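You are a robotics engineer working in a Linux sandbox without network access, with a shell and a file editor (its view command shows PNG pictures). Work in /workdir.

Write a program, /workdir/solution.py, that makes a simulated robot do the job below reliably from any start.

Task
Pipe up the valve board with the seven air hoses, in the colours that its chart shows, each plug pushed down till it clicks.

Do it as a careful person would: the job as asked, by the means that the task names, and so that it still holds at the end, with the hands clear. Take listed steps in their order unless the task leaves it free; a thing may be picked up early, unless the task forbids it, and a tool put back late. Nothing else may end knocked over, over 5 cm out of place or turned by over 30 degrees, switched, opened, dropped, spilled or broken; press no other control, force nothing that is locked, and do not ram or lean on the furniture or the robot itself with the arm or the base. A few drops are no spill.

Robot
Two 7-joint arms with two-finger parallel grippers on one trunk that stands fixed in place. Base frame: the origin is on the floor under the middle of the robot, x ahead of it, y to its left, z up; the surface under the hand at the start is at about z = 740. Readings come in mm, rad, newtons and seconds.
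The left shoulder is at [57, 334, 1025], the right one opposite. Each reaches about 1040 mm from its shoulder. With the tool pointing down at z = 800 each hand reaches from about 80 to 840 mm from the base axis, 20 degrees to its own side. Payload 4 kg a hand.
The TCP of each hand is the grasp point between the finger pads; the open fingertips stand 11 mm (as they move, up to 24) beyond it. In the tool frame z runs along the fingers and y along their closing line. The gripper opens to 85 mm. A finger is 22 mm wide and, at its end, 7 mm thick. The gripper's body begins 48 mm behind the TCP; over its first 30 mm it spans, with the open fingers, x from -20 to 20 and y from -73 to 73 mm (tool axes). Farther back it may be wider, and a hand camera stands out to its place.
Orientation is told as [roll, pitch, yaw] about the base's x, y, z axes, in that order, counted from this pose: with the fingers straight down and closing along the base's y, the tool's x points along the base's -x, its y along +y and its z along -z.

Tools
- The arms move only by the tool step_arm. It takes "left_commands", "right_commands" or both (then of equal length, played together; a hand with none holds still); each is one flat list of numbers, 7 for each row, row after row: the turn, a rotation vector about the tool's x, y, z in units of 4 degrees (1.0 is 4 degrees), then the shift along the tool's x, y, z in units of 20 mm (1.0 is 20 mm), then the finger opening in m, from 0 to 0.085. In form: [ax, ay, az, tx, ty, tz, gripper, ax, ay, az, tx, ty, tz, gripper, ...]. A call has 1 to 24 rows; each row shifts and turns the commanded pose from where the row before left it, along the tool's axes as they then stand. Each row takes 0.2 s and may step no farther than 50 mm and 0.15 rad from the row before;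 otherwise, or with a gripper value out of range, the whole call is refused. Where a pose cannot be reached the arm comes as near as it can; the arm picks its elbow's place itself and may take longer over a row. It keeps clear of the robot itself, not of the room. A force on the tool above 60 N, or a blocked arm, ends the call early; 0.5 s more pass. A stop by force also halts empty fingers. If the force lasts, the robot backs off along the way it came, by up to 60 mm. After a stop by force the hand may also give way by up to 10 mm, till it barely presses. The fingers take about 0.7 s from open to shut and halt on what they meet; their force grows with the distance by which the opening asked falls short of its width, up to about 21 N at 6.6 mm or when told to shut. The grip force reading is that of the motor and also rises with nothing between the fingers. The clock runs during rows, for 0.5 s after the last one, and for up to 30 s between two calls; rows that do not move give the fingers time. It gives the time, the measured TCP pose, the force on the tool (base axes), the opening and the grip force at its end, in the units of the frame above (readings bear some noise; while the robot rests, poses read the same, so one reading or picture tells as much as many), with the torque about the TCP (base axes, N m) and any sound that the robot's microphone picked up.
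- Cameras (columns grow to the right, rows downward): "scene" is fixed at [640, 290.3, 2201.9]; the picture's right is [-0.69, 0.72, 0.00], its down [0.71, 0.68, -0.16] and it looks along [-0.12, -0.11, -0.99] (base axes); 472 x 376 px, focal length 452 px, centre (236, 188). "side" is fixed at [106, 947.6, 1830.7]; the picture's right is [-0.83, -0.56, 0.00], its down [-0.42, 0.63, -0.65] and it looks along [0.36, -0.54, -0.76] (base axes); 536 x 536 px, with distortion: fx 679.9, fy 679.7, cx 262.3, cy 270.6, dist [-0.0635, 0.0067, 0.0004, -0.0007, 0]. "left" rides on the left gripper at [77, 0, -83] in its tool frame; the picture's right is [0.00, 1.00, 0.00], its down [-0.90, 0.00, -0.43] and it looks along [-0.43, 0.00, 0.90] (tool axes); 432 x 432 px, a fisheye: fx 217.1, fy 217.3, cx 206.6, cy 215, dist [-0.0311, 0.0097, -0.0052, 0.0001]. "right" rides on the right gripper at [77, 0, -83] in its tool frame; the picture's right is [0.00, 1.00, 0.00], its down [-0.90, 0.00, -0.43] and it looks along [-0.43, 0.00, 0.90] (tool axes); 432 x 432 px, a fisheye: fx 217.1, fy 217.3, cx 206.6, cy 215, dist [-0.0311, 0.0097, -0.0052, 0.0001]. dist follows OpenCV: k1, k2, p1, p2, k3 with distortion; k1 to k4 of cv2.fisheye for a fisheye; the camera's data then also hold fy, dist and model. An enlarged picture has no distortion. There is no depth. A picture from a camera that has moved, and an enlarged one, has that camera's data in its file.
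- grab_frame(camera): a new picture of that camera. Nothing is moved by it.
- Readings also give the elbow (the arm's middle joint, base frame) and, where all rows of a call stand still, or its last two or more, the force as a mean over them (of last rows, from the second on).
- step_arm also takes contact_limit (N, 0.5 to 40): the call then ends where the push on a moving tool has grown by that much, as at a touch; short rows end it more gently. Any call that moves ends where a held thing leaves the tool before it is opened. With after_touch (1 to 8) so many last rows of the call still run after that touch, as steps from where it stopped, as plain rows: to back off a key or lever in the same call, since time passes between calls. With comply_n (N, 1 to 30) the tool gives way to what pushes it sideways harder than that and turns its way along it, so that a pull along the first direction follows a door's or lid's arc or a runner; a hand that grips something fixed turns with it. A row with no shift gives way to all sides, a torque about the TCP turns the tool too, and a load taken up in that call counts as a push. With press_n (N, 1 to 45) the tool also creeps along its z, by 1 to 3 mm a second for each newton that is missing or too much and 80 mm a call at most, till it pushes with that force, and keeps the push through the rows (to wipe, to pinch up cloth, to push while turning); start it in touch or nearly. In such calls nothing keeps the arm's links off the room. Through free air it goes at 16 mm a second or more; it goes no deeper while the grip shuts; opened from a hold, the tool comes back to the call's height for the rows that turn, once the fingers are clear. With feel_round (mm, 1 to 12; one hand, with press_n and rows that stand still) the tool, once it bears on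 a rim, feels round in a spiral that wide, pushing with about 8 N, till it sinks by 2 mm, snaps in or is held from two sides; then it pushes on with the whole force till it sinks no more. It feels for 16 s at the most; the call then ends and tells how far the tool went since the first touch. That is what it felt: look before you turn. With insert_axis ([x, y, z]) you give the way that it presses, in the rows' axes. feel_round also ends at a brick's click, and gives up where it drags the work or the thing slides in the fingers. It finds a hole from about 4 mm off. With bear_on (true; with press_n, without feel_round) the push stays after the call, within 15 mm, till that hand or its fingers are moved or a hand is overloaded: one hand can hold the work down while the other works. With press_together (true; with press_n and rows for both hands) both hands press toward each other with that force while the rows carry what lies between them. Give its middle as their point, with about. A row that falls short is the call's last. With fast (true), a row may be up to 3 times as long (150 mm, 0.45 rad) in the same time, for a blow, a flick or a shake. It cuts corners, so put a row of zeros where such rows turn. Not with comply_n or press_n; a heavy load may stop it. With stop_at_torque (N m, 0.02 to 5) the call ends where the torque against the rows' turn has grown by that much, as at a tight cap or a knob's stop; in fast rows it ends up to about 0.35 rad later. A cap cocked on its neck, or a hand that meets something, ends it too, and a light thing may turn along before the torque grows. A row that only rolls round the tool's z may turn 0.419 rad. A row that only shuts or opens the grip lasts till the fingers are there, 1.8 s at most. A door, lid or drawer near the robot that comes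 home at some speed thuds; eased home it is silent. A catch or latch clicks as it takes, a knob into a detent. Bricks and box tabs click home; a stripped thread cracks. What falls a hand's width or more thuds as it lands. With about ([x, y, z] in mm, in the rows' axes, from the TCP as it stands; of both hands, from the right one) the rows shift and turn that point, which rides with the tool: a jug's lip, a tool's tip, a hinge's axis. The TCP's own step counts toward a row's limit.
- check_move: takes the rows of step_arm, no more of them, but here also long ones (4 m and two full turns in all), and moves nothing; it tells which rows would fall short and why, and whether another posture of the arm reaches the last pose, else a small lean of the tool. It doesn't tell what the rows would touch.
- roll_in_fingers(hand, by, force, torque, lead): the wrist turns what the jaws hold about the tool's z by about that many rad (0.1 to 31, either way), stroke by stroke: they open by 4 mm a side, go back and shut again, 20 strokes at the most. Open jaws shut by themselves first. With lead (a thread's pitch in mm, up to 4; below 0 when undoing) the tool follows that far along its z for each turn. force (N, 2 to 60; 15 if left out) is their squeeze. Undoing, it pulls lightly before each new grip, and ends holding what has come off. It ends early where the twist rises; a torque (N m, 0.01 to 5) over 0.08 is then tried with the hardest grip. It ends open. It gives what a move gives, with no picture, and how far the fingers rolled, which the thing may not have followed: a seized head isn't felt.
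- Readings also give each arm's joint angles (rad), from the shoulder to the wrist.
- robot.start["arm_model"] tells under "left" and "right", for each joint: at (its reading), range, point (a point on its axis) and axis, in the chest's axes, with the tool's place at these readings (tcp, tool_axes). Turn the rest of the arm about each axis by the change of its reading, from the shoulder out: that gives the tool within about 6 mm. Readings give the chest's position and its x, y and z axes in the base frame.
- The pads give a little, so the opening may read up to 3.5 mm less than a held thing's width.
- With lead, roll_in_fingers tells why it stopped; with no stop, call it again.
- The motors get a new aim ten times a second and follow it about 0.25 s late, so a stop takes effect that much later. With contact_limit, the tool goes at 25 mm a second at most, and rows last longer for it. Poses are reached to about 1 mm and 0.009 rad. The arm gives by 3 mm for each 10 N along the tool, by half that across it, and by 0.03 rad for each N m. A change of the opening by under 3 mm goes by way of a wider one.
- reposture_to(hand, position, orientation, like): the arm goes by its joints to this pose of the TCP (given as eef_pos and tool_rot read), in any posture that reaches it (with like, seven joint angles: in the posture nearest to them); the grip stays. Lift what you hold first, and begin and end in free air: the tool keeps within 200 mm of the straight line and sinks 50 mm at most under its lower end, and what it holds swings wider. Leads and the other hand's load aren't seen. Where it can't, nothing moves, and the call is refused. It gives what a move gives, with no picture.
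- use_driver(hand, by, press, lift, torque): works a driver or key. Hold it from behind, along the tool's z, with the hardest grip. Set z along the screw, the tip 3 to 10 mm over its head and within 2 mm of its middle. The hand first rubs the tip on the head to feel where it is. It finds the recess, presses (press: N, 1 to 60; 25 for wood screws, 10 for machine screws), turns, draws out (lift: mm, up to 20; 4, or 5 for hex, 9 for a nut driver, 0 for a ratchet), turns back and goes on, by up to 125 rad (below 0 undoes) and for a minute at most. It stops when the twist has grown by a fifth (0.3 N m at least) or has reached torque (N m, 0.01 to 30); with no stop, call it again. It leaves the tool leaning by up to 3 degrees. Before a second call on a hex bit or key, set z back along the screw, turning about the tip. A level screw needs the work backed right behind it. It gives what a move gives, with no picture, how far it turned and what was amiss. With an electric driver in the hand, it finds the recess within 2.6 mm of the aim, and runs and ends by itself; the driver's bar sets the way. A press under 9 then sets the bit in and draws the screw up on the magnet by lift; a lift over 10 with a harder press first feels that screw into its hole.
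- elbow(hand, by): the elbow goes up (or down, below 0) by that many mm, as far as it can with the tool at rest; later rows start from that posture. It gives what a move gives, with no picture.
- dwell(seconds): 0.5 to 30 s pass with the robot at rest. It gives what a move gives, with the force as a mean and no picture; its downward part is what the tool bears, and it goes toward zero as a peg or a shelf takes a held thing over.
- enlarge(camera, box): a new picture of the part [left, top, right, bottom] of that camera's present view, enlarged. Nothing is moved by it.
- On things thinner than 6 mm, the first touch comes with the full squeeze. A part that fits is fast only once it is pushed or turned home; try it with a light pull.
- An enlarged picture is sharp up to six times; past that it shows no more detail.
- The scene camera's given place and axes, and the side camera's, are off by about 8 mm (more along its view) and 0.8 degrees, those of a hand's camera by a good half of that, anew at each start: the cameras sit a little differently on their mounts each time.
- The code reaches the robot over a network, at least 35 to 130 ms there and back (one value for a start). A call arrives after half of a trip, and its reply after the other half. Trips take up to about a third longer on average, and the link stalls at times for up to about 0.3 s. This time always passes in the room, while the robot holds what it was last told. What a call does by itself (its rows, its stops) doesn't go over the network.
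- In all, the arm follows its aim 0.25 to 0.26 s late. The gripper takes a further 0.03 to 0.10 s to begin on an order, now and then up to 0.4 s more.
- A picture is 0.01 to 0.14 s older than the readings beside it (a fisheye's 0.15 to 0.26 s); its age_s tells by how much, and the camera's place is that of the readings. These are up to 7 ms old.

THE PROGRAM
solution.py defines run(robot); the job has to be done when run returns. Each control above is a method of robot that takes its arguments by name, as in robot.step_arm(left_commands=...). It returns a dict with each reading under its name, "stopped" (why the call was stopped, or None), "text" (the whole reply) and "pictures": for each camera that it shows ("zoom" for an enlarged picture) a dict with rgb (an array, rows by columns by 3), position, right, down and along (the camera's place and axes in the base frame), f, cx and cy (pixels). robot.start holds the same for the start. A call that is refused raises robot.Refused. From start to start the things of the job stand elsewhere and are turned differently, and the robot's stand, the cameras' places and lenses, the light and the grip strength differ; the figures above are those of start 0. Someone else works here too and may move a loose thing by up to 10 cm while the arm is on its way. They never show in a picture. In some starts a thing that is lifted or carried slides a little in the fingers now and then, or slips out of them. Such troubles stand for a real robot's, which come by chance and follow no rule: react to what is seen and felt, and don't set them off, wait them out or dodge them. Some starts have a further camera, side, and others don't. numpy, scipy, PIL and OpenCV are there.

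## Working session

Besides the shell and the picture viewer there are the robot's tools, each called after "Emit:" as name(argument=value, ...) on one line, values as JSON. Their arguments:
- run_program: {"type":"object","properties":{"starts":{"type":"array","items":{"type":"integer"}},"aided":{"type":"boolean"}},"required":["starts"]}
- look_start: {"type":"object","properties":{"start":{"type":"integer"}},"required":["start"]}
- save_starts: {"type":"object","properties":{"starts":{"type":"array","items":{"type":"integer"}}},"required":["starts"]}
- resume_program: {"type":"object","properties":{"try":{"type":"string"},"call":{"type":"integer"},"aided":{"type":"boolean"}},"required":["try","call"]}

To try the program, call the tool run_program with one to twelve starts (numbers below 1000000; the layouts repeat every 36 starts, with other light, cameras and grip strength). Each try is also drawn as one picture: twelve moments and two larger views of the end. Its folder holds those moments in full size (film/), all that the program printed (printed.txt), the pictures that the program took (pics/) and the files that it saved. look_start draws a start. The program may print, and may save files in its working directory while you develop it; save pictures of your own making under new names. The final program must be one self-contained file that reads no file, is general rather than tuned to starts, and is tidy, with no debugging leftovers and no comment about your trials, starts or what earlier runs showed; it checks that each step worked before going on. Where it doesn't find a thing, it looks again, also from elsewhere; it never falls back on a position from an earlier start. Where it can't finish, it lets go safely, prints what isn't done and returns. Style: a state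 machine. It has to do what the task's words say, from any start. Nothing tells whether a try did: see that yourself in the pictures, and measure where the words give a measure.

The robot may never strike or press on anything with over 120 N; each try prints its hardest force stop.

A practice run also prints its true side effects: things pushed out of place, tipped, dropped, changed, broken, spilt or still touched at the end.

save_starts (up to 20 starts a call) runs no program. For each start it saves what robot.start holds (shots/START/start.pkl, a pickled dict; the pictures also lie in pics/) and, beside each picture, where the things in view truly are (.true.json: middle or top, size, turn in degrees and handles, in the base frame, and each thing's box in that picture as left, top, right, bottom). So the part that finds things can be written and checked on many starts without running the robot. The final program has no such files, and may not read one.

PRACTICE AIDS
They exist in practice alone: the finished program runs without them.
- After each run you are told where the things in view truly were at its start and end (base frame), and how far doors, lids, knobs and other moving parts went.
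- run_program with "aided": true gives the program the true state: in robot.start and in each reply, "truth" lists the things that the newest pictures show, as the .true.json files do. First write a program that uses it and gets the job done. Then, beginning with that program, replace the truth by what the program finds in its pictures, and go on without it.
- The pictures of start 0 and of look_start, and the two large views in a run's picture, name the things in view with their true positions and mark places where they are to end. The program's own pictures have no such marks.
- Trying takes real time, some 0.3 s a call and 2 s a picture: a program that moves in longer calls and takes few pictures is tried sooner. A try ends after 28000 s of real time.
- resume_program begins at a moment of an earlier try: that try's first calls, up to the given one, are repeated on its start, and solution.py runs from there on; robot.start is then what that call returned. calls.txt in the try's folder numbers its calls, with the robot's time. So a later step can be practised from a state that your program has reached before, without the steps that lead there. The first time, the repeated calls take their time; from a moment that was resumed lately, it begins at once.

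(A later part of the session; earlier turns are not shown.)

```bash
cd /workdir; ls -la . src dev; wc -l src/*.py; cat build.sh; cat src/a_geometry.py
```

```text
.:
total 156
drwxr-xr-x 11 agent agent   4096 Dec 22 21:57 .
drwxr-xr-x 22 root  root    4096 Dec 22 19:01 ..
drwxr-xr-x  2 agent agent   4096 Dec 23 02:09 __pycache__
-rwxr-xr-x  1 agent agent    863 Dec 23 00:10 build.sh
drwxr-xr-x  2 agent agent   4096 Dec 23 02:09 dev
drwxr-xr-x  5 agent agent   4096 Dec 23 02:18 old
drwxr-xr-x  2 agent agent   4096 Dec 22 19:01 pics
drwxr-xr-x 69 agent agent   4096 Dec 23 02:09 runs
drwxr-xr-x 38 agent agent   4096 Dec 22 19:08 shots
-rw-r--r--  1 agent agent 107195 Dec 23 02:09 solution.py
drwxr-xr-x  2 agent agent   4096 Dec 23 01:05 src
drwxr-xr-x  3 agent agent   4096 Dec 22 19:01 start0
drwxr-xr-x  2 agent agent   4096 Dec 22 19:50 v

dev:
total 22108
drwxr-xr-x  2 agent agent     4096 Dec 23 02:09 .
drwxr-xr-x 11 agent agent     4096 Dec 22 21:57 ..
-rw-r--r--  1 agent agent      194 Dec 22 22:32 all.sh
-rw-r--r--  1 agent agent      587 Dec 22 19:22 an1.py
-rw-r--r--  1 agent agent     1598 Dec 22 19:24 an2.py
-rw-r--r--  1 agent agent     1524 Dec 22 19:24 an3.py
-rw-r--r--  1 agent agent      625 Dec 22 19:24 ba.pkl
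-rw-r--r--  1 agent agent     3415 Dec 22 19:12 base.py
-rw-r--r--  1 agent agent     5776 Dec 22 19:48 base2.py
-rw-r--r--  1 agent agent     2298 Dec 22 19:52 boards.pkl
-rw-r--r--  1 agent agent      685 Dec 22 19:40 common.py
-rw-r--r--  1 agent agent     1478 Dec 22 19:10 e1.py
-rw-r--r--  1 agent agent     1672 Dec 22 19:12 e2.py
-rw-r--r--  1 agent agent     1107 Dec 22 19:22 e3.py
-rw-r--r--  1 agent agent      269 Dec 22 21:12 ed.py
-rw-r--r--  1 agent agent     6070 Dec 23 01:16 fake.py
-rw-r--r--  1 agent agent     1192 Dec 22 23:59 h1.py
-rw-r--r--  1 agent agent     3014 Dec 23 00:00 h2.py
-rw-r--r--  1 agent agent      715 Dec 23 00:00 h3.py
-rw-r--r--  1 agent agent     1558 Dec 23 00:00 h4.py
-rw-r--r--  1 agent agent     2223 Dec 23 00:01 h5.py
-rw-r--r--  1 agent agent      826 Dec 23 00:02 h6.py
-rw-r--r--  1 agent agent     1227 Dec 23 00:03 h7.py
-rw-r--r--  1 agent agent     1087 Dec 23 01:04 hang.py
-rw-r--r--  1 agent agent     4204 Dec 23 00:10 hooks.py
-rw-r--r--  1 agent agent     1774 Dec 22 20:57 ik1.py
-rw-r--r--  1 agent agent      784 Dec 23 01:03 lay.py
-rw-r--r--  1 agent agent     1335 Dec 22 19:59 lib.py
-rw-r--r--  1 agent agent      577 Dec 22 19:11 mosaic.py
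-rwxr-xr-x  1 agent agent      446 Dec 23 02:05 n.sh
-rw-r--r--  1 agent agent 22431572 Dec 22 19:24 obs.pkl
-rw-r--r--  1 agent agent     2469 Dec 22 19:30 p1.py
-rw-r--r--  1 agent agent     1805 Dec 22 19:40 p2.py
-rw-r--r--  1 agent agent     1823 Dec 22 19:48 p3.py
-rw-r--r--  1 agent agent     1908 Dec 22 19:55 p4.py
-rw-r--r--  1 agent agent      804 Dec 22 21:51 pics.py
-rw-r--r--  1 agent agent      559 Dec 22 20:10 show.py
-rw-r--r--  1 agent agent     1299 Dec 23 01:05 t1.py
-rw-r--r--  1 agent agent      737 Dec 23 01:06 t2.py
-rw-r--r--  1 agent agent      415 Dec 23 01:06 t3.py
-rw-r--r--  1 agent agent      750 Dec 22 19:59 t4.py
-rw-r--r--  1 agent agent      939 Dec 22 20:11 t5.py
-rw-r--r--  1 agent agent      339 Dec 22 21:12 t6.py
-rw-r--r--  1 agent agent      814 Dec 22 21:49 x1.py
-rw-r--r--  1 agent agent     1093 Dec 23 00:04 x2.py
-rw-r--r--  1 agent agent       96 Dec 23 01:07 x3.py
-rw-r--r--  1 agent agent     1013 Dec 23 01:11 x4.py
-rw-r--r--  1 agent agent     1044 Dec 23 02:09 x5.py

src:
total 108
drwxr-xr-x  2 agent agent  4096 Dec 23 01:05 .
drwxr-xr-x 11 agent agent  4096 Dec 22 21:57 ..
-rw-r--r--  1 agent agent  6308 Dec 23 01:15 a_geometry.py
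-rw-r--r--  1 agent agent  3934 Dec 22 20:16 b_board.py
-rw-r--r--  1 agent agent  4179 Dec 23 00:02 c_held.py
-rw-r--r--  1 agent agent 11696 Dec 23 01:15 c_plugs.py
-rw-r--r--  1 agent agent  5099 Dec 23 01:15 c_runs.py
-rw-r--r--  1 agent agent 13427 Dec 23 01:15 d_arms.py
-rw-r--r--  1 agent agent 13040 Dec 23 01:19 e_plan.py
-rw-r--r--  1 agent agent 26249 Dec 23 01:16 f_job.py
  171 src/a_geometry.py
   78 src/b_board.py
   79 src/c_held.py
  238 src/c_plugs.py
   93 src/c_runs.py
  268 src/d_arms.py
  217 src/e_plan.py
  482 src/f_job.py
 1626 total
#!/bin/bash
# build.sh [run_dir call]  -> development build, optionally resuming the job state saved at that call
cd /workdir; cat src/[a-y]_*.py dev/hooks.py > solution.py
if [ -n "$1" ]; then python3 - "$1" "$2" <<'P'
import sys,pickle,base64,numpy as np
d='/workdir/runs/'+sys.argv[1]; S=[s for s in pickle.load(open(d+'/states.pkl','rb')) if s[0]==int(sys.argv[2])][0]
st=pickle.load(open(d+'/log.pkl','rb'))[0][2]; st={k:v for k,v in st.items() if k!='truth'}
st['pictures']={k:{**v,'rgb':np.zeros((432,432,0),np.uint8)} for k,v in st['pictures'].items() if k in('left','right','scene')}
t=open('solution.py').read().replace('#RESUME','RESUME=%r'%base64.b64encode(pickle.dumps((S[1],S[2],st)))); open('solution.py','w').write(t); print('resume at',S[1])
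P
fi
[ -n "$3" ] && cat dev/$3.py >> solution.py
python3 -m py_compile solution.py && wc -l solution.py
import copy
import itertools

import cv2
import numpy as np
from scipy.optimize import least_squares
from scipy.spatial.transform import Rotation

DEG = np.pi / 180
UP = np.array([0.0, 0.0, 1.0])
HANDS = ("left", "right")
OTHER = {"left": "right", "right": "left"}
SIDE = {"left": 1, "right": -1}

# The chart, in the order of work: each line's valve port, its other port, its hose's colour, and the hand for the valve.
CHART = [("2A", "RAM OUT", "blue", "left"), ("2B", "RAM BACK", "white", "right"), ("1B", "SLIDE BACK", "white", "left"),
         ("1A", "SLIDE OUT", "blue", "left"), ("3A", "CLAMP OUT", "blue", "right"), ("P", "AIR", "red", "left"),
         ("3B", "CLAMP BACK", "white", "right")]

# The board: x and y from port 2A (x toward the chart), z as in the base frame.
TABLE_Z = 740.0
PLATE_Z = 750.0
PLATE = (-245.0, 45.0, -185.0, 190.0)
PORTS = {"P": (0, 155, 789), "1A": (0, 100, 789), "1B": (0, 60, 789), "2A": (0, 0, 789),
         "2B": (0, -40, 789), "3A": (0, -100, 789), "3B": (0, -140, 789),
         "AIR": (-124, 155.3, 796.7), "RAM OUT": (-99, 80, 799), "RAM BACK": (-184, 80, 799),
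         "SLIDE OUT": (-99, -20, 799), "SLIDE BACK": (-164, -20, 799),
         "CLAMP OUT": (-99, -120, 799), "CLAMP BACK": (-144, -120, 799)}
HOLE_R = 4.0
TABLE_FRONT = -315.0
WALL_Y = -610.0

ELBOW_ROOM, WRIST_ROOM = 105.0, 85.0  # what their middles keep from the wall
ARM_ROOM = 170.0  # what the two arms' middles keep from each other
WRIST = 310.0  # from the TCP back to the wrist
UPPER_ARM, FOREARM = 421.0, 314.0
REACH = 726.0  # the longest way from shoulder to wrist

# The hand camera in the tool frame: its place and its right, down and along axes as columns.
CAMERA_AT = np.array([77.0, 0.0, -83.0])
CAMERA_AXES = np.array([[0, -0.9026, -0.4305], [1, 0, 0], [0, -0.4305, 0.9026]])


def unit(v):
    v = np.asarray(v, float)
    return v / np.linalg.norm(v, axis=-1, keepdims=True)


def length(v):
    return float(np.linalg.norm(v))


def turn(vector):
    return Rotation.from_rotvec(vector).as_matrix()


def turn_vector(matrix):
    return Rotation.from_matrix(matrix).as_rotvec()


def angle_between(a, b):
    return float(np.degrees(np.arccos(np.clip(unit(a) @ unit(b), -1, 1))))


def heading(degrees):
    return np.array([np.cos(degrees * DEG), np.sin(degrees * DEG), 0.0])


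def azimuth(v):
    return float(np.degrees(np.arctan2(v[1], v[0])))


def tool_axes(angles):
    """The tool's axes for [roll, pitch, yaw] in degrees."""
    return Rotation.from_euler("xyz", angles, degrees=True).as_matrix() * [-1, 1, -1]


def pose(point, pitch, yaw, tool_point=(0, 0, 0), roll=0.0):
    """The pose [x, y, z, roll, pitch, yaw] that brings a point of the tool to a point of the room."""
    angles = [roll, pitch, yaw]
    return np.r_[np.asarray(point, float) - tool_axes(angles) @ tool_point, angles]


def shifted(q, by):
    return q + np.r_[by, 0, 0, 0]


def wrist(q):
    return q[:3] - WRIST * tool_axes(q[3:])[:, 2]


class Board:
    """Where the valve board lies."""

    def __init__(self, x, y, yaw, z=0.0):
        self.origin = np.array([x, y, z], float)
        self.yaw = yaw
        self.axes = turn(UP * yaw * DEG)

    def to_base(self, points):
        return np.asarray(points, float) @ self.axes.T + self.origin

    def to_board(self, points):
        return (np.asarray(points, float) - self.origin) @ self.axes

    def port(self, name):
        return self.to_base(PORTS[name])

    def covers(self, points):
        x, y, _ = np.moveaxis(self.to_board(points), -1, 0)
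        return (x > PLATE[0]) & (x < PLATE[1]) & (y > PLATE[2]) & (y < PLATE[3])

    def floor(self, points):
        """The height of the table or the plate under points."""
        return np.where(self.covers(points), PLATE_Z, TABLE_Z)


class View:
    """A hand camera's picture with the tool pose that it was taken from."""

    def __init__(self, picture, tcp, mount=(CAMERA_AT, CAMERA_AXES)):
        self.picture = picture
        self.rgb = picture["rgb"]
        self.f = picture["f"]
        self.focal = np.array([picture["f"], picture.get("fy", picture["f"])])
        self.centre = np.array([picture["cx"], picture["cy"]])
        self.fisheye = picture.get("model") == "fisheye"
        self.tcp = np.asarray(tcp, float)
        self.tool = np.column_stack([picture[k] for k in ("right", "down", "along")]) @ CAMERA_AXES.T
        self.position = self.tcp + self.tool @ mount[0]
        self.axes = self.tool @ mount[1]

    def mounted(self, mount):
        return View(self.picture, self.tcp, mount)

    def project(self, points):
        d = (np.asarray(points, float) - self.position) @ self.axes
        if not self.fisheye:
            return self.centre + self.focal * d[..., :2] / np.maximum(d[..., 2:], 1e-3)
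        r = np.maximum(np.hypot(d[..., 0], d[..., 1]), 1e-9)
        t = np.minimum(np.arctan2(r, d[..., 2]), 1.5)
        bent = t * np.polyval(np.r_[self.picture["dist"][::-1], 1], t * t)
        return self.centre + self.focal * d[..., :2] * (bent / r)[..., None]

    def shows(self, pixels, margin=2):
        height, width = self.rgb.shape[:2]
        inside = np.all((pixels >= margin) & (pixels <= np.array([width, height]) - 1 - margin), axis=-1)
        if self.fisheye:
            inside &= np.linalg.norm(pixels - self.centre, axis=-1) < 0.5 * width
        return inside

    def past_fingers(self, points):
        """Whether points are seen clear of the hand's own fingers."""
        d = (points - self.position) @ self.tool
        return d[..., 0] > -0.57 * d[..., 2]

    def in_tool_frame(self):
        view = copy.copy(self)
        view.position, view.axes = (self.position - self.tcp) @ self.tool, self.tool.T @ self.axes
        return view

    def sample(self, image, pixels):
        """Values of an image of this view at an array (rows, columns, 2) of pixel places."""
        places = (pixels - 0.5).astype(np.float32)
        return cv2.remap(image, places[..., 0], places[..., 1], cv2.INTER_LINEAR, borderMode=cv2.BORDER_REPLICATE)


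def level_grid(low, high, z, cell):
    """Points of a level plane; rows run along x and columns along y."""
    x, y = np.meshgrid(np.arange(low[0], high[0], cell), np.arange(low[1], high[1], cell), indexing="ij")
    return np.dstack([x, y, np.full_like(x, z, dtype=float)])
```

```bash
cd /workdir; cat src/d_arms.py src/e_plan.py
```

```text
class Trouble(Exception):
    """A step did not work."""


def arm_line(shoulder, elbow, wrist_point, tcp):
    corners = shoulder, elbow, wrist_point, (wrist_point + tcp) / 2
    return np.vstack([np.linspace(a, b, 6) for a, b in zip(corners, corners[1:])])


def lines_gap(a, b):
    return float(np.linalg.norm(a[..., :, None, :] - b[..., None, :, :], axis=-1).min())


class Linkage:
    """One arm's joints, to tell ahead what rows will do to them."""

    def __init__(self, start, hand):
        model, chest, axes = start["arm_model"][hand], np.array(start["chest position"]), np.array(start["chest axes"])
        self.zero, self.limits = np.array(model["at"]), np.array(model["range"])
        self.points = chest + np.vstack([model["point"], model["tcp"]]) @ axes
        self.axes = np.vstack([model["axis"], model["tool_axes"]]) @ axes

    def placed(self, joints):
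        """Points on the seven joints and the TCP; the joints' axes and the tool's."""
        points, axes = self.points.copy(), self.axes.copy()
        for i, change in enumerate(joints - self.zero):
            rotation = turn(axes[i] * change)
            points[i:] = (points[i:] - points[i]) @ rotation.T + points[i]
            axes[i:] = axes[i:] @ rotation.T
        return points, axes

    def follow(self, joints, q, swing=0.0):
        """The joints after the least change that reaches a near pose, the elbow swung left by about so many rad."""
        for step in range(3):
            points, axes = self.placed(joints)
            rates = np.r_[np.cross(axes[:7], points[7] - points[:7]).T / 1000, axes[:7].T]
            miss = np.r_[(q[:3] - points[7]) / 1000, turn_vector(tool_axes(q[3:]) @ axes[7:])]
            joints = joints + rates.T @ np.linalg.solve(rates @ rates.T + 1e-4 * np.eye(6), miss)
            if swing and step == 0:
                idle = np.linalg.svd(rates)[2][-1]
                joints = joints + idle * swing / ((idle[:3] @ axes[:3]) @ unit(points[1] - points[5]))
        return joints

    def sweep(self, joints, track):
        """Along a track: points on the arm's middle line at each row, and by how many rad a joint passes its range."""
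        lines, beyond = [], -np.inf
        for q in track:
            joints = self.follow(joints, q)
            beyond = max(beyond, np.max(np.maximum(self.limits[:, 0] - joints, joints - self.limits[:, 1])))
            points = self.placed(joints)[0]
            lines.append(arm_line(points[1], points[3], points[5], points[7]))
        return np.array(lines), beyond


class Arms:
    """Moves the two hands through poses [x, y, z, roll, pitch, yaw], with the yaw counted on past a half turn."""

    def __init__(self, robot):
        self.robot = robot
        self.reading = robot.start
        self.aim = {hand: np.zeros(6) for hand in HANDS}
        self.grip = {hand: 85.0 for hand in HANDS}
        self.mount = {hand: (CAMERA_AT, CAMERA_AXES) for hand in HANDS}
        self.linkage = {hand: Linkage(robot.start, hand) for hand in HANDS}
        self.shoulder = {hand: self.linkage[hand].points[1] for hand in HANDS}
        self.heard = ""
        self.wall_y = -np.inf
        for hand in HANDS:
            self.take_bearings(hand)

    def note(self, *words):
        pass

    def take_bearings(self, hand):
        """Takes the measured pose as the aim, its yaw on the turn that the last joint stands in."""
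        q = self.measured(hand)
        self.aim[hand][5] = self.bearing(hand, q) + SIDE[hand] * (180 - self.reading[hand + "_joint angles"][6] / DEG)
        self.aim[hand] = self.measured(hand)

    def bearing(self, hand, q):
        return azimuth(wrist(q) - self.shoulder[hand])

    def wound(self, hand, q):
        """How far into its turn the last joint stands at a pose: it goes from 5 to 355 degrees."""
        return SIDE[hand] * (q[5] - self.bearing(hand, q))

    def unwound(self, hand, q):
        """The same pose with its yaw on the turn that the last joint can reach."""
        return np.r_[q[:5], q[5] - SIDE[hand] * 360 * (self.wound(hand, q) // 360)]

    def measured(self, hand):
        q = np.r_[self.reading[hand + "_eef_pos"], np.degrees(self.reading[hand + "_tool_rot"])]
        q[5] += 360 * np.round((self.aim[hand][5] - q[5]) / 360)
        return q

    def point(self, hand, tool_point):
        q = self.measured(hand)
        return q[:3] + tool_axes(q[3:]) @ tool_point

    def opening(self, hand):
        return self.reading[hand + "_opening"]

    def force(self, hand):
        return np.array(self.reading[hand + "_wrist_force"])

    def tracks(self, ways, speed):
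        """Rows of poses along the hands' waypoints, which they pass together, easing in and out."""
        ways = {hand: np.vstack([self.aim[hand], way]) for hand, way in ways.items()}
        rows = {}
        for hand, way in ways.items():
            step = np.diff(way, axis=0)
            turned = np.hypot(np.abs(step[:, 3]) + np.abs(step[:, 5]), step[:, 4])
            rows[hand] = np.maximum(np.linalg.norm(step[:, :3], axis=1) / (0.2 * speed), turned / 8)
        marks = np.r_[0, np.cumsum(np.max(list(rows.values()), axis=0) + 1e-6)]
        longest = marks[-1]
        pace = np.ones(int(np.ceil(longest + (1.1 if longest > 2 else 0))))
        if longest > 2:
            pace[[0, -1]] = 0.5, 0.4
        share = np.cumsum(pace) / pace.sum()
        return {hand: np.column_stack([np.interp(share * longest, marks, column) for column in way.T])
                for hand, way in ways.items()}

    def commands(self, tracks):
        commands = {}
        for hand, track in tracks.items():
            rows = []
            for a, b in zip(np.vstack([self.aim[hand], track]), track):
                axes = tool_axes(a[3:])
                rows += [*turn_vector(axes.T @ tool_axes(b[3:])) / (4 * DEG), *(b[:3] - a[:3]) @ axes / 20, self.grip[hand] / 1000]
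            commands[hand + "_commands"] = [float(value) for value in rows]
        return commands

    def move(self, speed=230.0, options=None, **ways):
        """Follows the waypoints; tells whether the hands got to their ends."""
        tracks = self.tracks(ways, speed)
        self.heard = ""
        for first in range(0, len(next(iter(tracks.values()))), 24):
            part = {hand: track[first:first + 24] for hand, track in tracks.items()}
            try:
                self.reading = self.robot.step_arm(**self.commands(part), **(options or {}))
            except self.robot.Refused as refusal:
                raise Trouble("a move was refused: %s" % refusal)
            self.heard += " ".join(line for line in self.reading["text"].splitlines() if "heard" in line)
            cut_short = bool(self.reading["stopped"]) or "out of reach" in self.reading["text"]
            for hand, track in part.items():
                self.aim[hand] = track[-1]
                if cut_short:
                    self.take_bearings(hand)
            if cut_short:
                return False
        return True

    def go(self, speed=230.0, options=None, **ways):
        if not self.move(speed, options, **ways):
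            raise Trouble("a hand was stopped on its way: " + (self.reading["stopped"] or "out of reach"))

    def settle(self, hand, q, within=0.6):
        """Steps off what a move has left between the tool and a pose."""
        for _ in range(2):
            miss = self.measured(hand) - q
            if length(miss[:3]) < within and length(miss[3:]) < 0.6:
                break
            self.aim[hand] = self.measured(hand)
            self.go(**{hand: q})

    def feel_down(self, hand, force, radius):
        """Presses the tool straight down and feels round for a hole."""
        down = -UP @ tool_axes(self.aim[hand][3:])
        self.move(options={"press_n": force, "feel_round": radius, "insert_axis": down.tolist()}, **{hand: self.aim[hand]})
        self.take_bearings(hand)

    def set_grip(self, hand, opening):
        self.grip[hand] = opening
        self.move(**{hand: self.aim[hand]})

    def route(self, hand, target, height):
        """Waypoints that rise to a height, cross over, nearly upright where the hand turns far, and come down."""
        start, end = self.aim[hand].copy(), target.copy()
        rise = np.clip(length((end - start)[:2]) * 2, 0, None)
        top = min(height, max(start[2], end[2]) + rise)
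        start[2], end[2] = max(start[2], top), max(end[2], top)
        share = np.linspace(0, 1, 11)
        way = start + share[:, None] * (end - start)
        if abs(end[5] - start[5]) > 60:
            limit = 20 + 70 * np.clip(np.abs(share - 0.5) * 5 - 1.5, 0, 1)
            way[:, 4] = np.clip(way[:, 4], -limit, limit)
            way[:, 5] = start[5] + np.clip(share * 1.3 - 0.15, 0, 1) * (end[5] - start[5])
        return [self.drawn_in(hand, q) for q in way] + [target]

    def joints(self, hand):
        return np.array(self.reading[hand + "_joint angles"])

    def reposture(self, hand, q, like=None):
        """Goes to a pose by the joints, into the posture nearest to a given one, or else with the elbow up."""
        if like is None:
            bearing = self.bearing(hand, q)
            last = np.clip(180 - SIDE[hand] * (q[5] - bearing), -165, 165) * DEG
            like = np.array([-SIDE[hand] * bearing * DEG, 0.5, 0.0, 1.5, 0.0, 1.2, last])
        self.reading = self.robot.reposture_to(hand=hand, position=q[:3].tolist(), like=like.tolist(),
                                               orientation=(((q[3:] + 180) % 360 - 180) * DEG).tolist())
        self.take_bearings(hand)

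    def raise_elbow(self, hand, q):
        """Where an arm's joints have wandered far from its plain posture, brings it back to that at a pose."""
        angles = self.joints(hand)
        if min(angles[1], angles[3], angles[5]) < 0 or not -1.3 < SIDE[hand] * angles[2] < 0.5 or abs(angles[4]) > 2:
            try:
                self.reposture(hand, q)
            except self.robot.Refused:
                self.note("refused", hand, angles)

    def prepare(self, ways):
        """Swings the elbows first where ways would take one to the wall or the other arm, or a joint to its end."""
        tracks = self.tracks(ways, 300)
        for hand, track in tracks.items():
            linkage, other = self.linkage[hand], OTHER[hand]
            other_lines = self.linkage[other].sweep(self.joints(other), tracks.get(other, [self.aim[other]]))[0]

            def excess(joints):
                lines, beyond = linkage.sweep(joints, track)
                return (max(300 * (beyond + 0.04), 0) + 2 * max(self.wall_y + ELBOW_ROOM - lines[..., 1].min(), 0)
                        + 0.5 * max(ARM_ROOM - lines_gap(lines, other_lines), 0))

            options = [(excess(self.joints(hand)), [])]
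            for swing in (0.2, -0.2) if options[0][0] > 3 else ():
                postures = [self.joints(hand)]
                while len(postures) < 7 and (len(postures) < 3 or options[-1][0] < options[-2][0]):
                    postures.append(linkage.follow(postures[-1], self.aim[hand], swing))
                    options.append((excess(postures[-1]) + 2 + len(postures), postures[:0:-2][::-1]))
            if options[0][0] > 3: self.note("elbow", hand, np.array([o[0] for o in options]))
            q = self.aim[hand]
            for posture in min(options, key=lambda option: option[0])[1]:
                self.reposture(hand, q, posture)

    def part(self):
        """Moves the hands apart where the arms have come too near each other; a low hand goes no lower."""
        a, b = (self.linkage[hand].sweep(self.joints(hand), [self.aim[hand]])[0][0] for hand in HANDS)
        i, j = np.unravel_index(np.linalg.norm(a[:, None] - b, axis=2).argmin(), (len(a), len(b)))
        for hand in sorted(HANDS, key=lambda hand: -self.aim[hand][2]):
            q = shifted(self.aim[hand], 45 * SIDE[hand] * unit(a[i] - b[j]))
            q[2] = max(q[2], min(self.aim[hand][2], 1000))
            self.move(100, **{hand: self.drawn_in(hand, q)})

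    def look(self, hand, point=None, half=50):
        """The hand camera's whole picture, or the enlarged part of it round a point."""
        if point is None:
            picture = self.robot.grab_frame(camera=hand)["pictures"][hand]
        else:
            whole = View(self.robot.start["pictures"][hand], np.zeros(3))
            q = self.measured(hand)
            whole.position, whole.axes = self.point(hand, self.mount[hand][0]), tool_axes(q[3:]) @ self.mount[hand][1]
            u, v = np.clip(whole.project(point), half, np.array(whole.rgb.shape[1::-1]) - half).astype(int).tolist()
            picture = self.robot.enlarge(camera=hand, box=[u - half, v - half, u + half, v + half])["pictures"]["zoom"]
        return View(picture, self.reading[hand + "_eef_pos"], self.mount[hand])

    def stretch(self, hand, q):
        """Distance from shoulder to wrist at a pose."""
        return length(wrist(q) - self.shoulder[hand])

    def drawn_in(self, hand, q):
        """The pose, shifted off the wall and toward the shoulder as far as the wrist's size and the arm's length ask."""
        q = shifted(q, [0, max(self.wall_y + WRIST_ROOM - wrist(q)[1], 0), 0])
        toward = unit((self.shoulder[hand] - q[:3]) * [1, 1, 0])
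        while self.stretch(hand, q) > REACH - 8 and length((self.shoulder[hand] - q[:3])[:2]) > 200:
            q = shifted(q, 5 * toward)
        return q


# Ways to hold a plug, as its place in the tool frame.
FINGER_END = 24.0
BY_BODY = Plug(None, (14, 0, FINGER_END - 6), (1, 0, 0))  # from above, to lift it off the table
SLANTED = Plug(None, (8.1, 0, FINGER_END + 9.2), (0.5, 0, 0.866))  # in the air, to push it in
STANDING_Z = TABLE_Z + TIP_LENGTH  # the nose of a plug that hangs from its hose and stands on its tip
SLACK = 10.0  # how far the hose is let down after the tip has touched
CLEAR_LIFT = 45.0  # from there up till the plug hangs clear of the things on the table
SHEDDING_LIFT = 195.0  # and till a hose that was lifted along has slid off
CROSSING_Z = 970.0  # a plug's nose on its way over the hoses that are plugged in

# The hand in the tool frame: the corners of its half-open fingertips, and balls as x, y, z and radius.
FINGER_CORNERS = np.array([(x, y, FINGER_END) for x in (-11, 11) for y in (-17, 17)])
HAND_BALLS = np.array([(0, 9, 12, 10), (0, -9, 12, 10), (0, 20, -12, 13), (0, -20, -12, 13), (0, 30, -38, 16),
                       (0, -30, -38, 16), (0, 25, -65, 24), (0, -25, -65, 24), (0, 0, -105, 44), (77, 0, -90, 20),
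                       (-45, 0, -120, 18), (0, 0, -160, 48), (60, 25, -180, 25), (60, -25, -180, 25),
                       (0, 0, -230, 48), (0, 0, -310, 62)], float)

# What stands about, as boxes in the board's frame: the valves, the air block and cylinders, the bin, the tools, the wall.
BOXES = np.array([[(-30, -165, 700), (45, 180, 790)], [(-147, 132, 700), (-101, 178, 797)],
                  [(-225, 65, 700), (-85, 95, 799)], [(-205, -35, 700), (-85, -5, 799)],
                  [(-185, -135, 700), (-85, -105, 799)], [(115, 400, 700), (400, 700, 875)],
                  [(105, -700, 700), (400, -230, 860)], [(-900, -900, 0), (400, WALL_Y, 3000)]], float)


def hand_balls(q):
    return q[:3] + HAND_BALLS[:, :3] @ tool_axes(q[3:]).T


def hands_gap(a, b):
    """The least distance between two hands at their poses."""
    distances = np.linalg.norm(hand_balls(a)[:, None] - hand_balls(b), axis=2)
    return float((distances - HAND_BALLS[:, 3] - HAND_BALLS[:, 3:]).min())


def drawn_back(q, by):
    return shifted(q, -by * tool_axes(q[3:])[:, 2])


def viewing_pose(q):
    """From where a hand looks at a hanging plug that it is to take at a pose."""
    return shifted(drawn_back(q, 75), -25 * heading(q[5]))


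def upright_pose(held, nose, yaw):
    """The pose that puts a held plug's nose at a point, its tip straight down."""
    return pose(nose, -held.slant, yaw, held.nose)


def dangling(held, q):
    """The plug at the other end of the hose, where it hangs from a plug that a hand holds at a pose."""
    plug, dips = held.from_tool(q), (-90, -45, 0, 40, 90)
    behind, below = np.interp(plug.dip, dips, (0, 45, 70, 70, 44)), np.interp(plug.dip, dips, (412, 400, 368, 335, 308))
    return Plug(plug.colour, plug.at(-11.5) + np.sign(held.slant) * behind * heading(q[5]) - below * UP, -UP)


class Planner:
    """Chooses poses that the arms reach and that keep the hands clear of the things on the table."""

    def __init__(self, arms, board):
        self.arms = arms
        self.board = board
        self.seated = set()
        self.loose = []  # the middle lines of the other hoses at the side where one is taken
        self.chart_edge = {1: 60.0, -1: 60.0}

    def note_chart(self, view, side):
        """Notes how near the chart's foot comes to the hoses on one side of the board."""
        spots = level_grid((30, min(205 * side, 360 * side)), (170, max(205 * side, 360 * side)), TABLE_Z, 2.0)
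        light = view.sample(likeness(view.rgb, "white"), view.project(self.board.to_base(spots))) > 0.4
        wide = cv2.morphologyEx(light.astype(np.uint8), cv2.MORPH_OPEN, np.ones((10, 10), np.uint8)) > 0
        self.chart_edge[side] = float(np.clip(spots[wide][:, 0].min(initial=150), 50, 150))

    def room(self, q):
        """The least distance from the hand at a pose to anything but the table and the hoses."""
        centres = self.board.to_board(hand_balls(q))
        boxes = np.array([*BOXES, *(np.add(PORTS[port], [(-6, -6, 0), (6, 6, 45)]) for port in self.seated)])
        outside = np.maximum(np.maximum(boxes[:, 0] - centres[:, None], centres[:, None] - boxes[:, 1]), 0)
        gaps = np.linalg.norm(outside, axis=2).min(axis=1)
        x, y, z = centres.T
        edge = np.where(np.abs(y) < 200, 60, np.where(y > 0, self.chart_edge[1], self.chart_edge[-1]))
        chart = np.max([0.87 * (edge - x) + 0.5 * (z - TABLE_Z), np.abs(y) - 360, z - 1010], axis=0)
        return float((np.minimum(gaps, chart) - HAND_BALLS[:, 3]).min())

    def crowding(self, q):
        """How deep the hand at a pose reaches into the arches of the hoses that are plugged in."""
        angles = np.linspace(0.3, np.pi - 0.3, 9)[:, None]
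        arches = [np.add(PORTS[a], np.subtract(PORTS[b], PORTS[a]) * (1 - np.cos(angles)) / 2) + UP * (35 + 70 * np.sin(angles))
                  for a, b, _, _ in CHART if a in self.seated and b in self.seated]
        centres = self.board.to_board(hand_balls(q))
        return sum(max(20 - (np.linalg.norm(arch[:, None] - centres, axis=2) - HAND_BALLS[:, 3]).min(), 0) for arch in arches)

    def strain(self, hand, q):
        """Zero for an easy pose, growing as the arm nears its length or the end of a joint."""
        to_wrist = wrist(q) - self.arms.shoulder[hand]
        span, wound = length(to_wrist), self.arms.wound(hand, q)
        if not 300 < span < REACH or not 8 < wound < 352:
            return np.inf
        bend = np.arccos((span ** 2 + FOREARM ** 2 - UPPER_ARM ** 2) / (2 * FOREARM * span))
        rise = np.arcsin(to_wrist[2] / span) - bend
        folded = angle_between(heading(azimuth(to_wrist)) * np.cos(rise) + UP * np.sin(rise), tool_axes(q[3:])[:, 2])
        if folded > 112:
            return np.inf
        steep = np.arcsin(to_wrist[2] / span) + np.arcsin(FOREARM * np.sin(bend) / UPPER_ARM)
        return (max(span - 660, 0) + max(400 - span, 0) + 3 * max(abs(wound - 180) - 150, 0) + 3 * max(folded - 95, 0)
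                + 3 * max(25 - folded, 0) + 8 * max(steep / DEG - 74, 0))

    def upright_arm(self, hand, q):
        """Points along the middle of an arm at a pose, with its elbow up."""
        shoulder, end = self.arms.shoulder[hand], wrist(q)
        span, way = min(length(end - shoulder), REACH), unit(end - shoulder)
        along = (span ** 2 + UPPER_ARM ** 2 - FOREARM ** 2) / (2 * span)
        elbow = shoulder + along * way + np.sqrt(max(UPPER_ARM ** 2 - along ** 2, 0)) * unit(UP - way * way[2])
        return arm_line(shoulder, elbow, end, q[:3])

    def meeting(self, hand, q, other_q):
        """Zero while the two arms and hands at their poses keep well apart, growing as they near each other."""
        gap = lines_gap(self.upright_arm(hand, q), self.upright_arm(OTHER[hand], other_q))
        return 1.5 * max(215 - gap, 0) + 5 * max(35 - hands_gap(q, other_q), 0)

    def grasp_pose(self, hand, plug, grasp, roll=0.0):
        """The pose in which a hand has a lying plug in a grasp from above."""
        way = np.sign(grasp.slant)
        askew = np.clip(plug.dip, -10, 24)
        q = pose(plug.nose, -way * (plug.dip - askew), azimuth(-way * plug.axis), grasp.nose + [0.08 * abs(askew), 0, 0], roll)
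        corners = q[:3] + FINGER_CORNERS @ tool_axes(q[3:]).T
        q[2] += max(np.max(self.board.floor(corners) + 0.8 - corners[:, 2]), 0)
        q = self.arms.unwound(hand, q)
        wound = self.arms.wound(hand, q)
        q[5] += SIDE[hand] * (np.clip(wound, 14, 346) - wound)
        return q

    def best_grasp(self, hand, plug, grasp):
        """The cost and the roll of the best way to take a lying plug in a grasp."""
        options = []
        for roll in (0, 5, -5, 10, -10, 14, -14):
            q = self.grasp_pose(hand, plug, grasp, roll)
            room = self.room(q)
            cost = 0.5 * self.strain(hand, shifted(q, 25 * UP)) + 4 * abs(roll) + 5 * max(12 - room, 0)
            options.append((cost if room > -3 else np.inf, roll))
        return min(options)

    def best_insertion(self, hand, port, liked, shunned):
        """The yaw at which a hand best stands at a port: near one that is liked, away from those that are shunned."""
        options = []
        for turned in range(-100, 101, 10):
            q = upright_pose(SLANTED, self.board.port(port), liked + turned)
            above = shifted(q, (CROSSING_Z - PORTS[port][2]) * UP)
            strain = max(self.strain(hand, q), self.strain(hand, drawn_back(q, 70)), self.strain(hand, above))
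            room = min(self.room(q), self.room(drawn_back(q, 70)))
            options.append((0.5 * strain + turned ** 2 / 80 + 10 * max(6 - room, 0) + self.crowding(q)
                            + sum(40 for yaw in shunned if abs(yaw - q[5]) < 25), q[5]))
        cost, yaw = min(options)
        if cost == np.inf:
            raise Trouble("the %s hand does not reach %s" % (hand, port))
        return yaw

    def best_escort(self, hand, port, yaw):
        """While a hand plugs in at a yaw: the way from its plug to the other one, and the yaw of the hand that holds that up."""
        other, options = OTHER[hand], []
        noses = [self.board.port(port), np.r_[self.board.port(port)[:2], CROSSING_Z]]
        for (back, up), toward, turned in itertools.product(((100, 225), (150, 190), (190, 150)), (10, 25, 40), (0, 15, 30, 45)):
            way = up * UP - back * heading(SIDE[hand] * toward)
            cost = 0.1 * abs(back - 150) + turned ** 2 / 60 + 1.5 * max(angle_between(way * [1, 1, 0], heading(yaw)) - 50, 0)
            for nose in noses:
                q = upright_pose(SLANTED, nose + way, SIDE[hand] * (toward - turned))
                cost += 0.3 * self.strain(other, q) + self.meeting(other, q, upright_pose(SLANTED, nose, yaw))
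            options.append((cost, way, q[5]))
        return min(options, key=lambda option: option[0])[1:]

    def raised_poses(self, hand, held, nose, yaw):
        """Ways to hold a plug up so that the other one stands at a point."""
        if held.slant < 60:
            stances = [(-held.slant + lean, yaw) for lean in (0, 15)]
        else:
            bearing = azimuth(nose - self.arms.shoulder[hand])
            stances = [(pitch, bearing + SIDE[hand] * wound) for pitch in (15, 35, 55) for wound in (110, 145)]
        poses = [pose(np.zeros(3), *stance) for stance in stances]
        return [shifted(q, nose - SLACK * UP - dangling(held, q).nose) for q in poses]

    def best_hang(self, holder, held, yaws, near, shunned):
        """The holder's pose and the taker's yaw for taking a plug that hangs over the bare table."""
        taker, options = OTHER[holder], []
        side = np.sign(self.board.to_board(near)[1] + 170 * SIDE[holder])
        for x, y in itertools.product(range(-220, -19, 25), (245, 275, 305, -245, -275)):
            nose = self.board.to_base([x, side * y, STANDING_Z])
            place = 0.2 * abs(x + 140) + 0.3 * length((nose - near)[:2]) + 200 * (y < 0)
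            place += sum(80 for spot in shunned if length(spot - nose) < 50)
            place += sum(max(55 - np.linalg.norm(line - nose, axis=1).min(), 0) for line in self.loose)
            for turned in (0, -25, 25, -50, 50):
                take = upright_pose(SLANTED, nose, yaws[taker] + turned)
                ready = viewing_pose(take)
                cost = place + 0.5 * abs(turned) + max(self.strain(taker, take), self.strain(taker, ready))
                for raised in self.raised_poses(holder, held, nose, yaws[holder] + turned) if cost < np.inf else ():
                    top = shifted(raised, (SHEDDING_LIFT if held.slant > 60 else CLEAR_LIFT) * UP)
                    options.append((cost + self.strain(holder, raised) + 0.3 * self.strain(holder, top), raised, take, ready))
        best = (np.inf, None, None)
        for cost, raised, take, ready in sorted(options, key=lambda option: option[0]):
            if cost < best[0]:
                cost += (10 * max(15 - self.room(take), 0) + 10 * max(40 - self.room(raised), 0) + self.crowding(take)
                         + max(self.meeting(holder, raised, take), self.meeting(holder, raised, ready)))
                best = min(best, (cost, raised, take[5]), key=lambda option: option[0])
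        if best[1] is None:
            raise Trouble("there is no place where both hands reach the hose")
        return best[1:]


def taking_pose(plug, yaw):
    """The pose near a yaw that has a standing plug in the slanted grasp, leaning with it as far as the table allows."""
    ahead, aside = heading(yaw), heading(yaw + 90)
    lean = np.clip(np.arctan2(plug.axis @ ahead, -plug.axis[2]) / DEG, -6, 9)
    roll = np.clip(np.arcsin(plug.axis @ aside), -0.2, 0.2)
    axes = turn(ahead * roll) @ tool_axes([0, -SLANTED.slant - lean, yaw])
    angles = Rotation.from_matrix(axes * [-1, 1, -1]).as_euler("xyz", degrees=True)
    angles[2] += 360 * np.round((yaw - angles[2]) / 360)
    return np.r_[plug.at(-10) - axes @ SLANTED.at(-10), angles]
```

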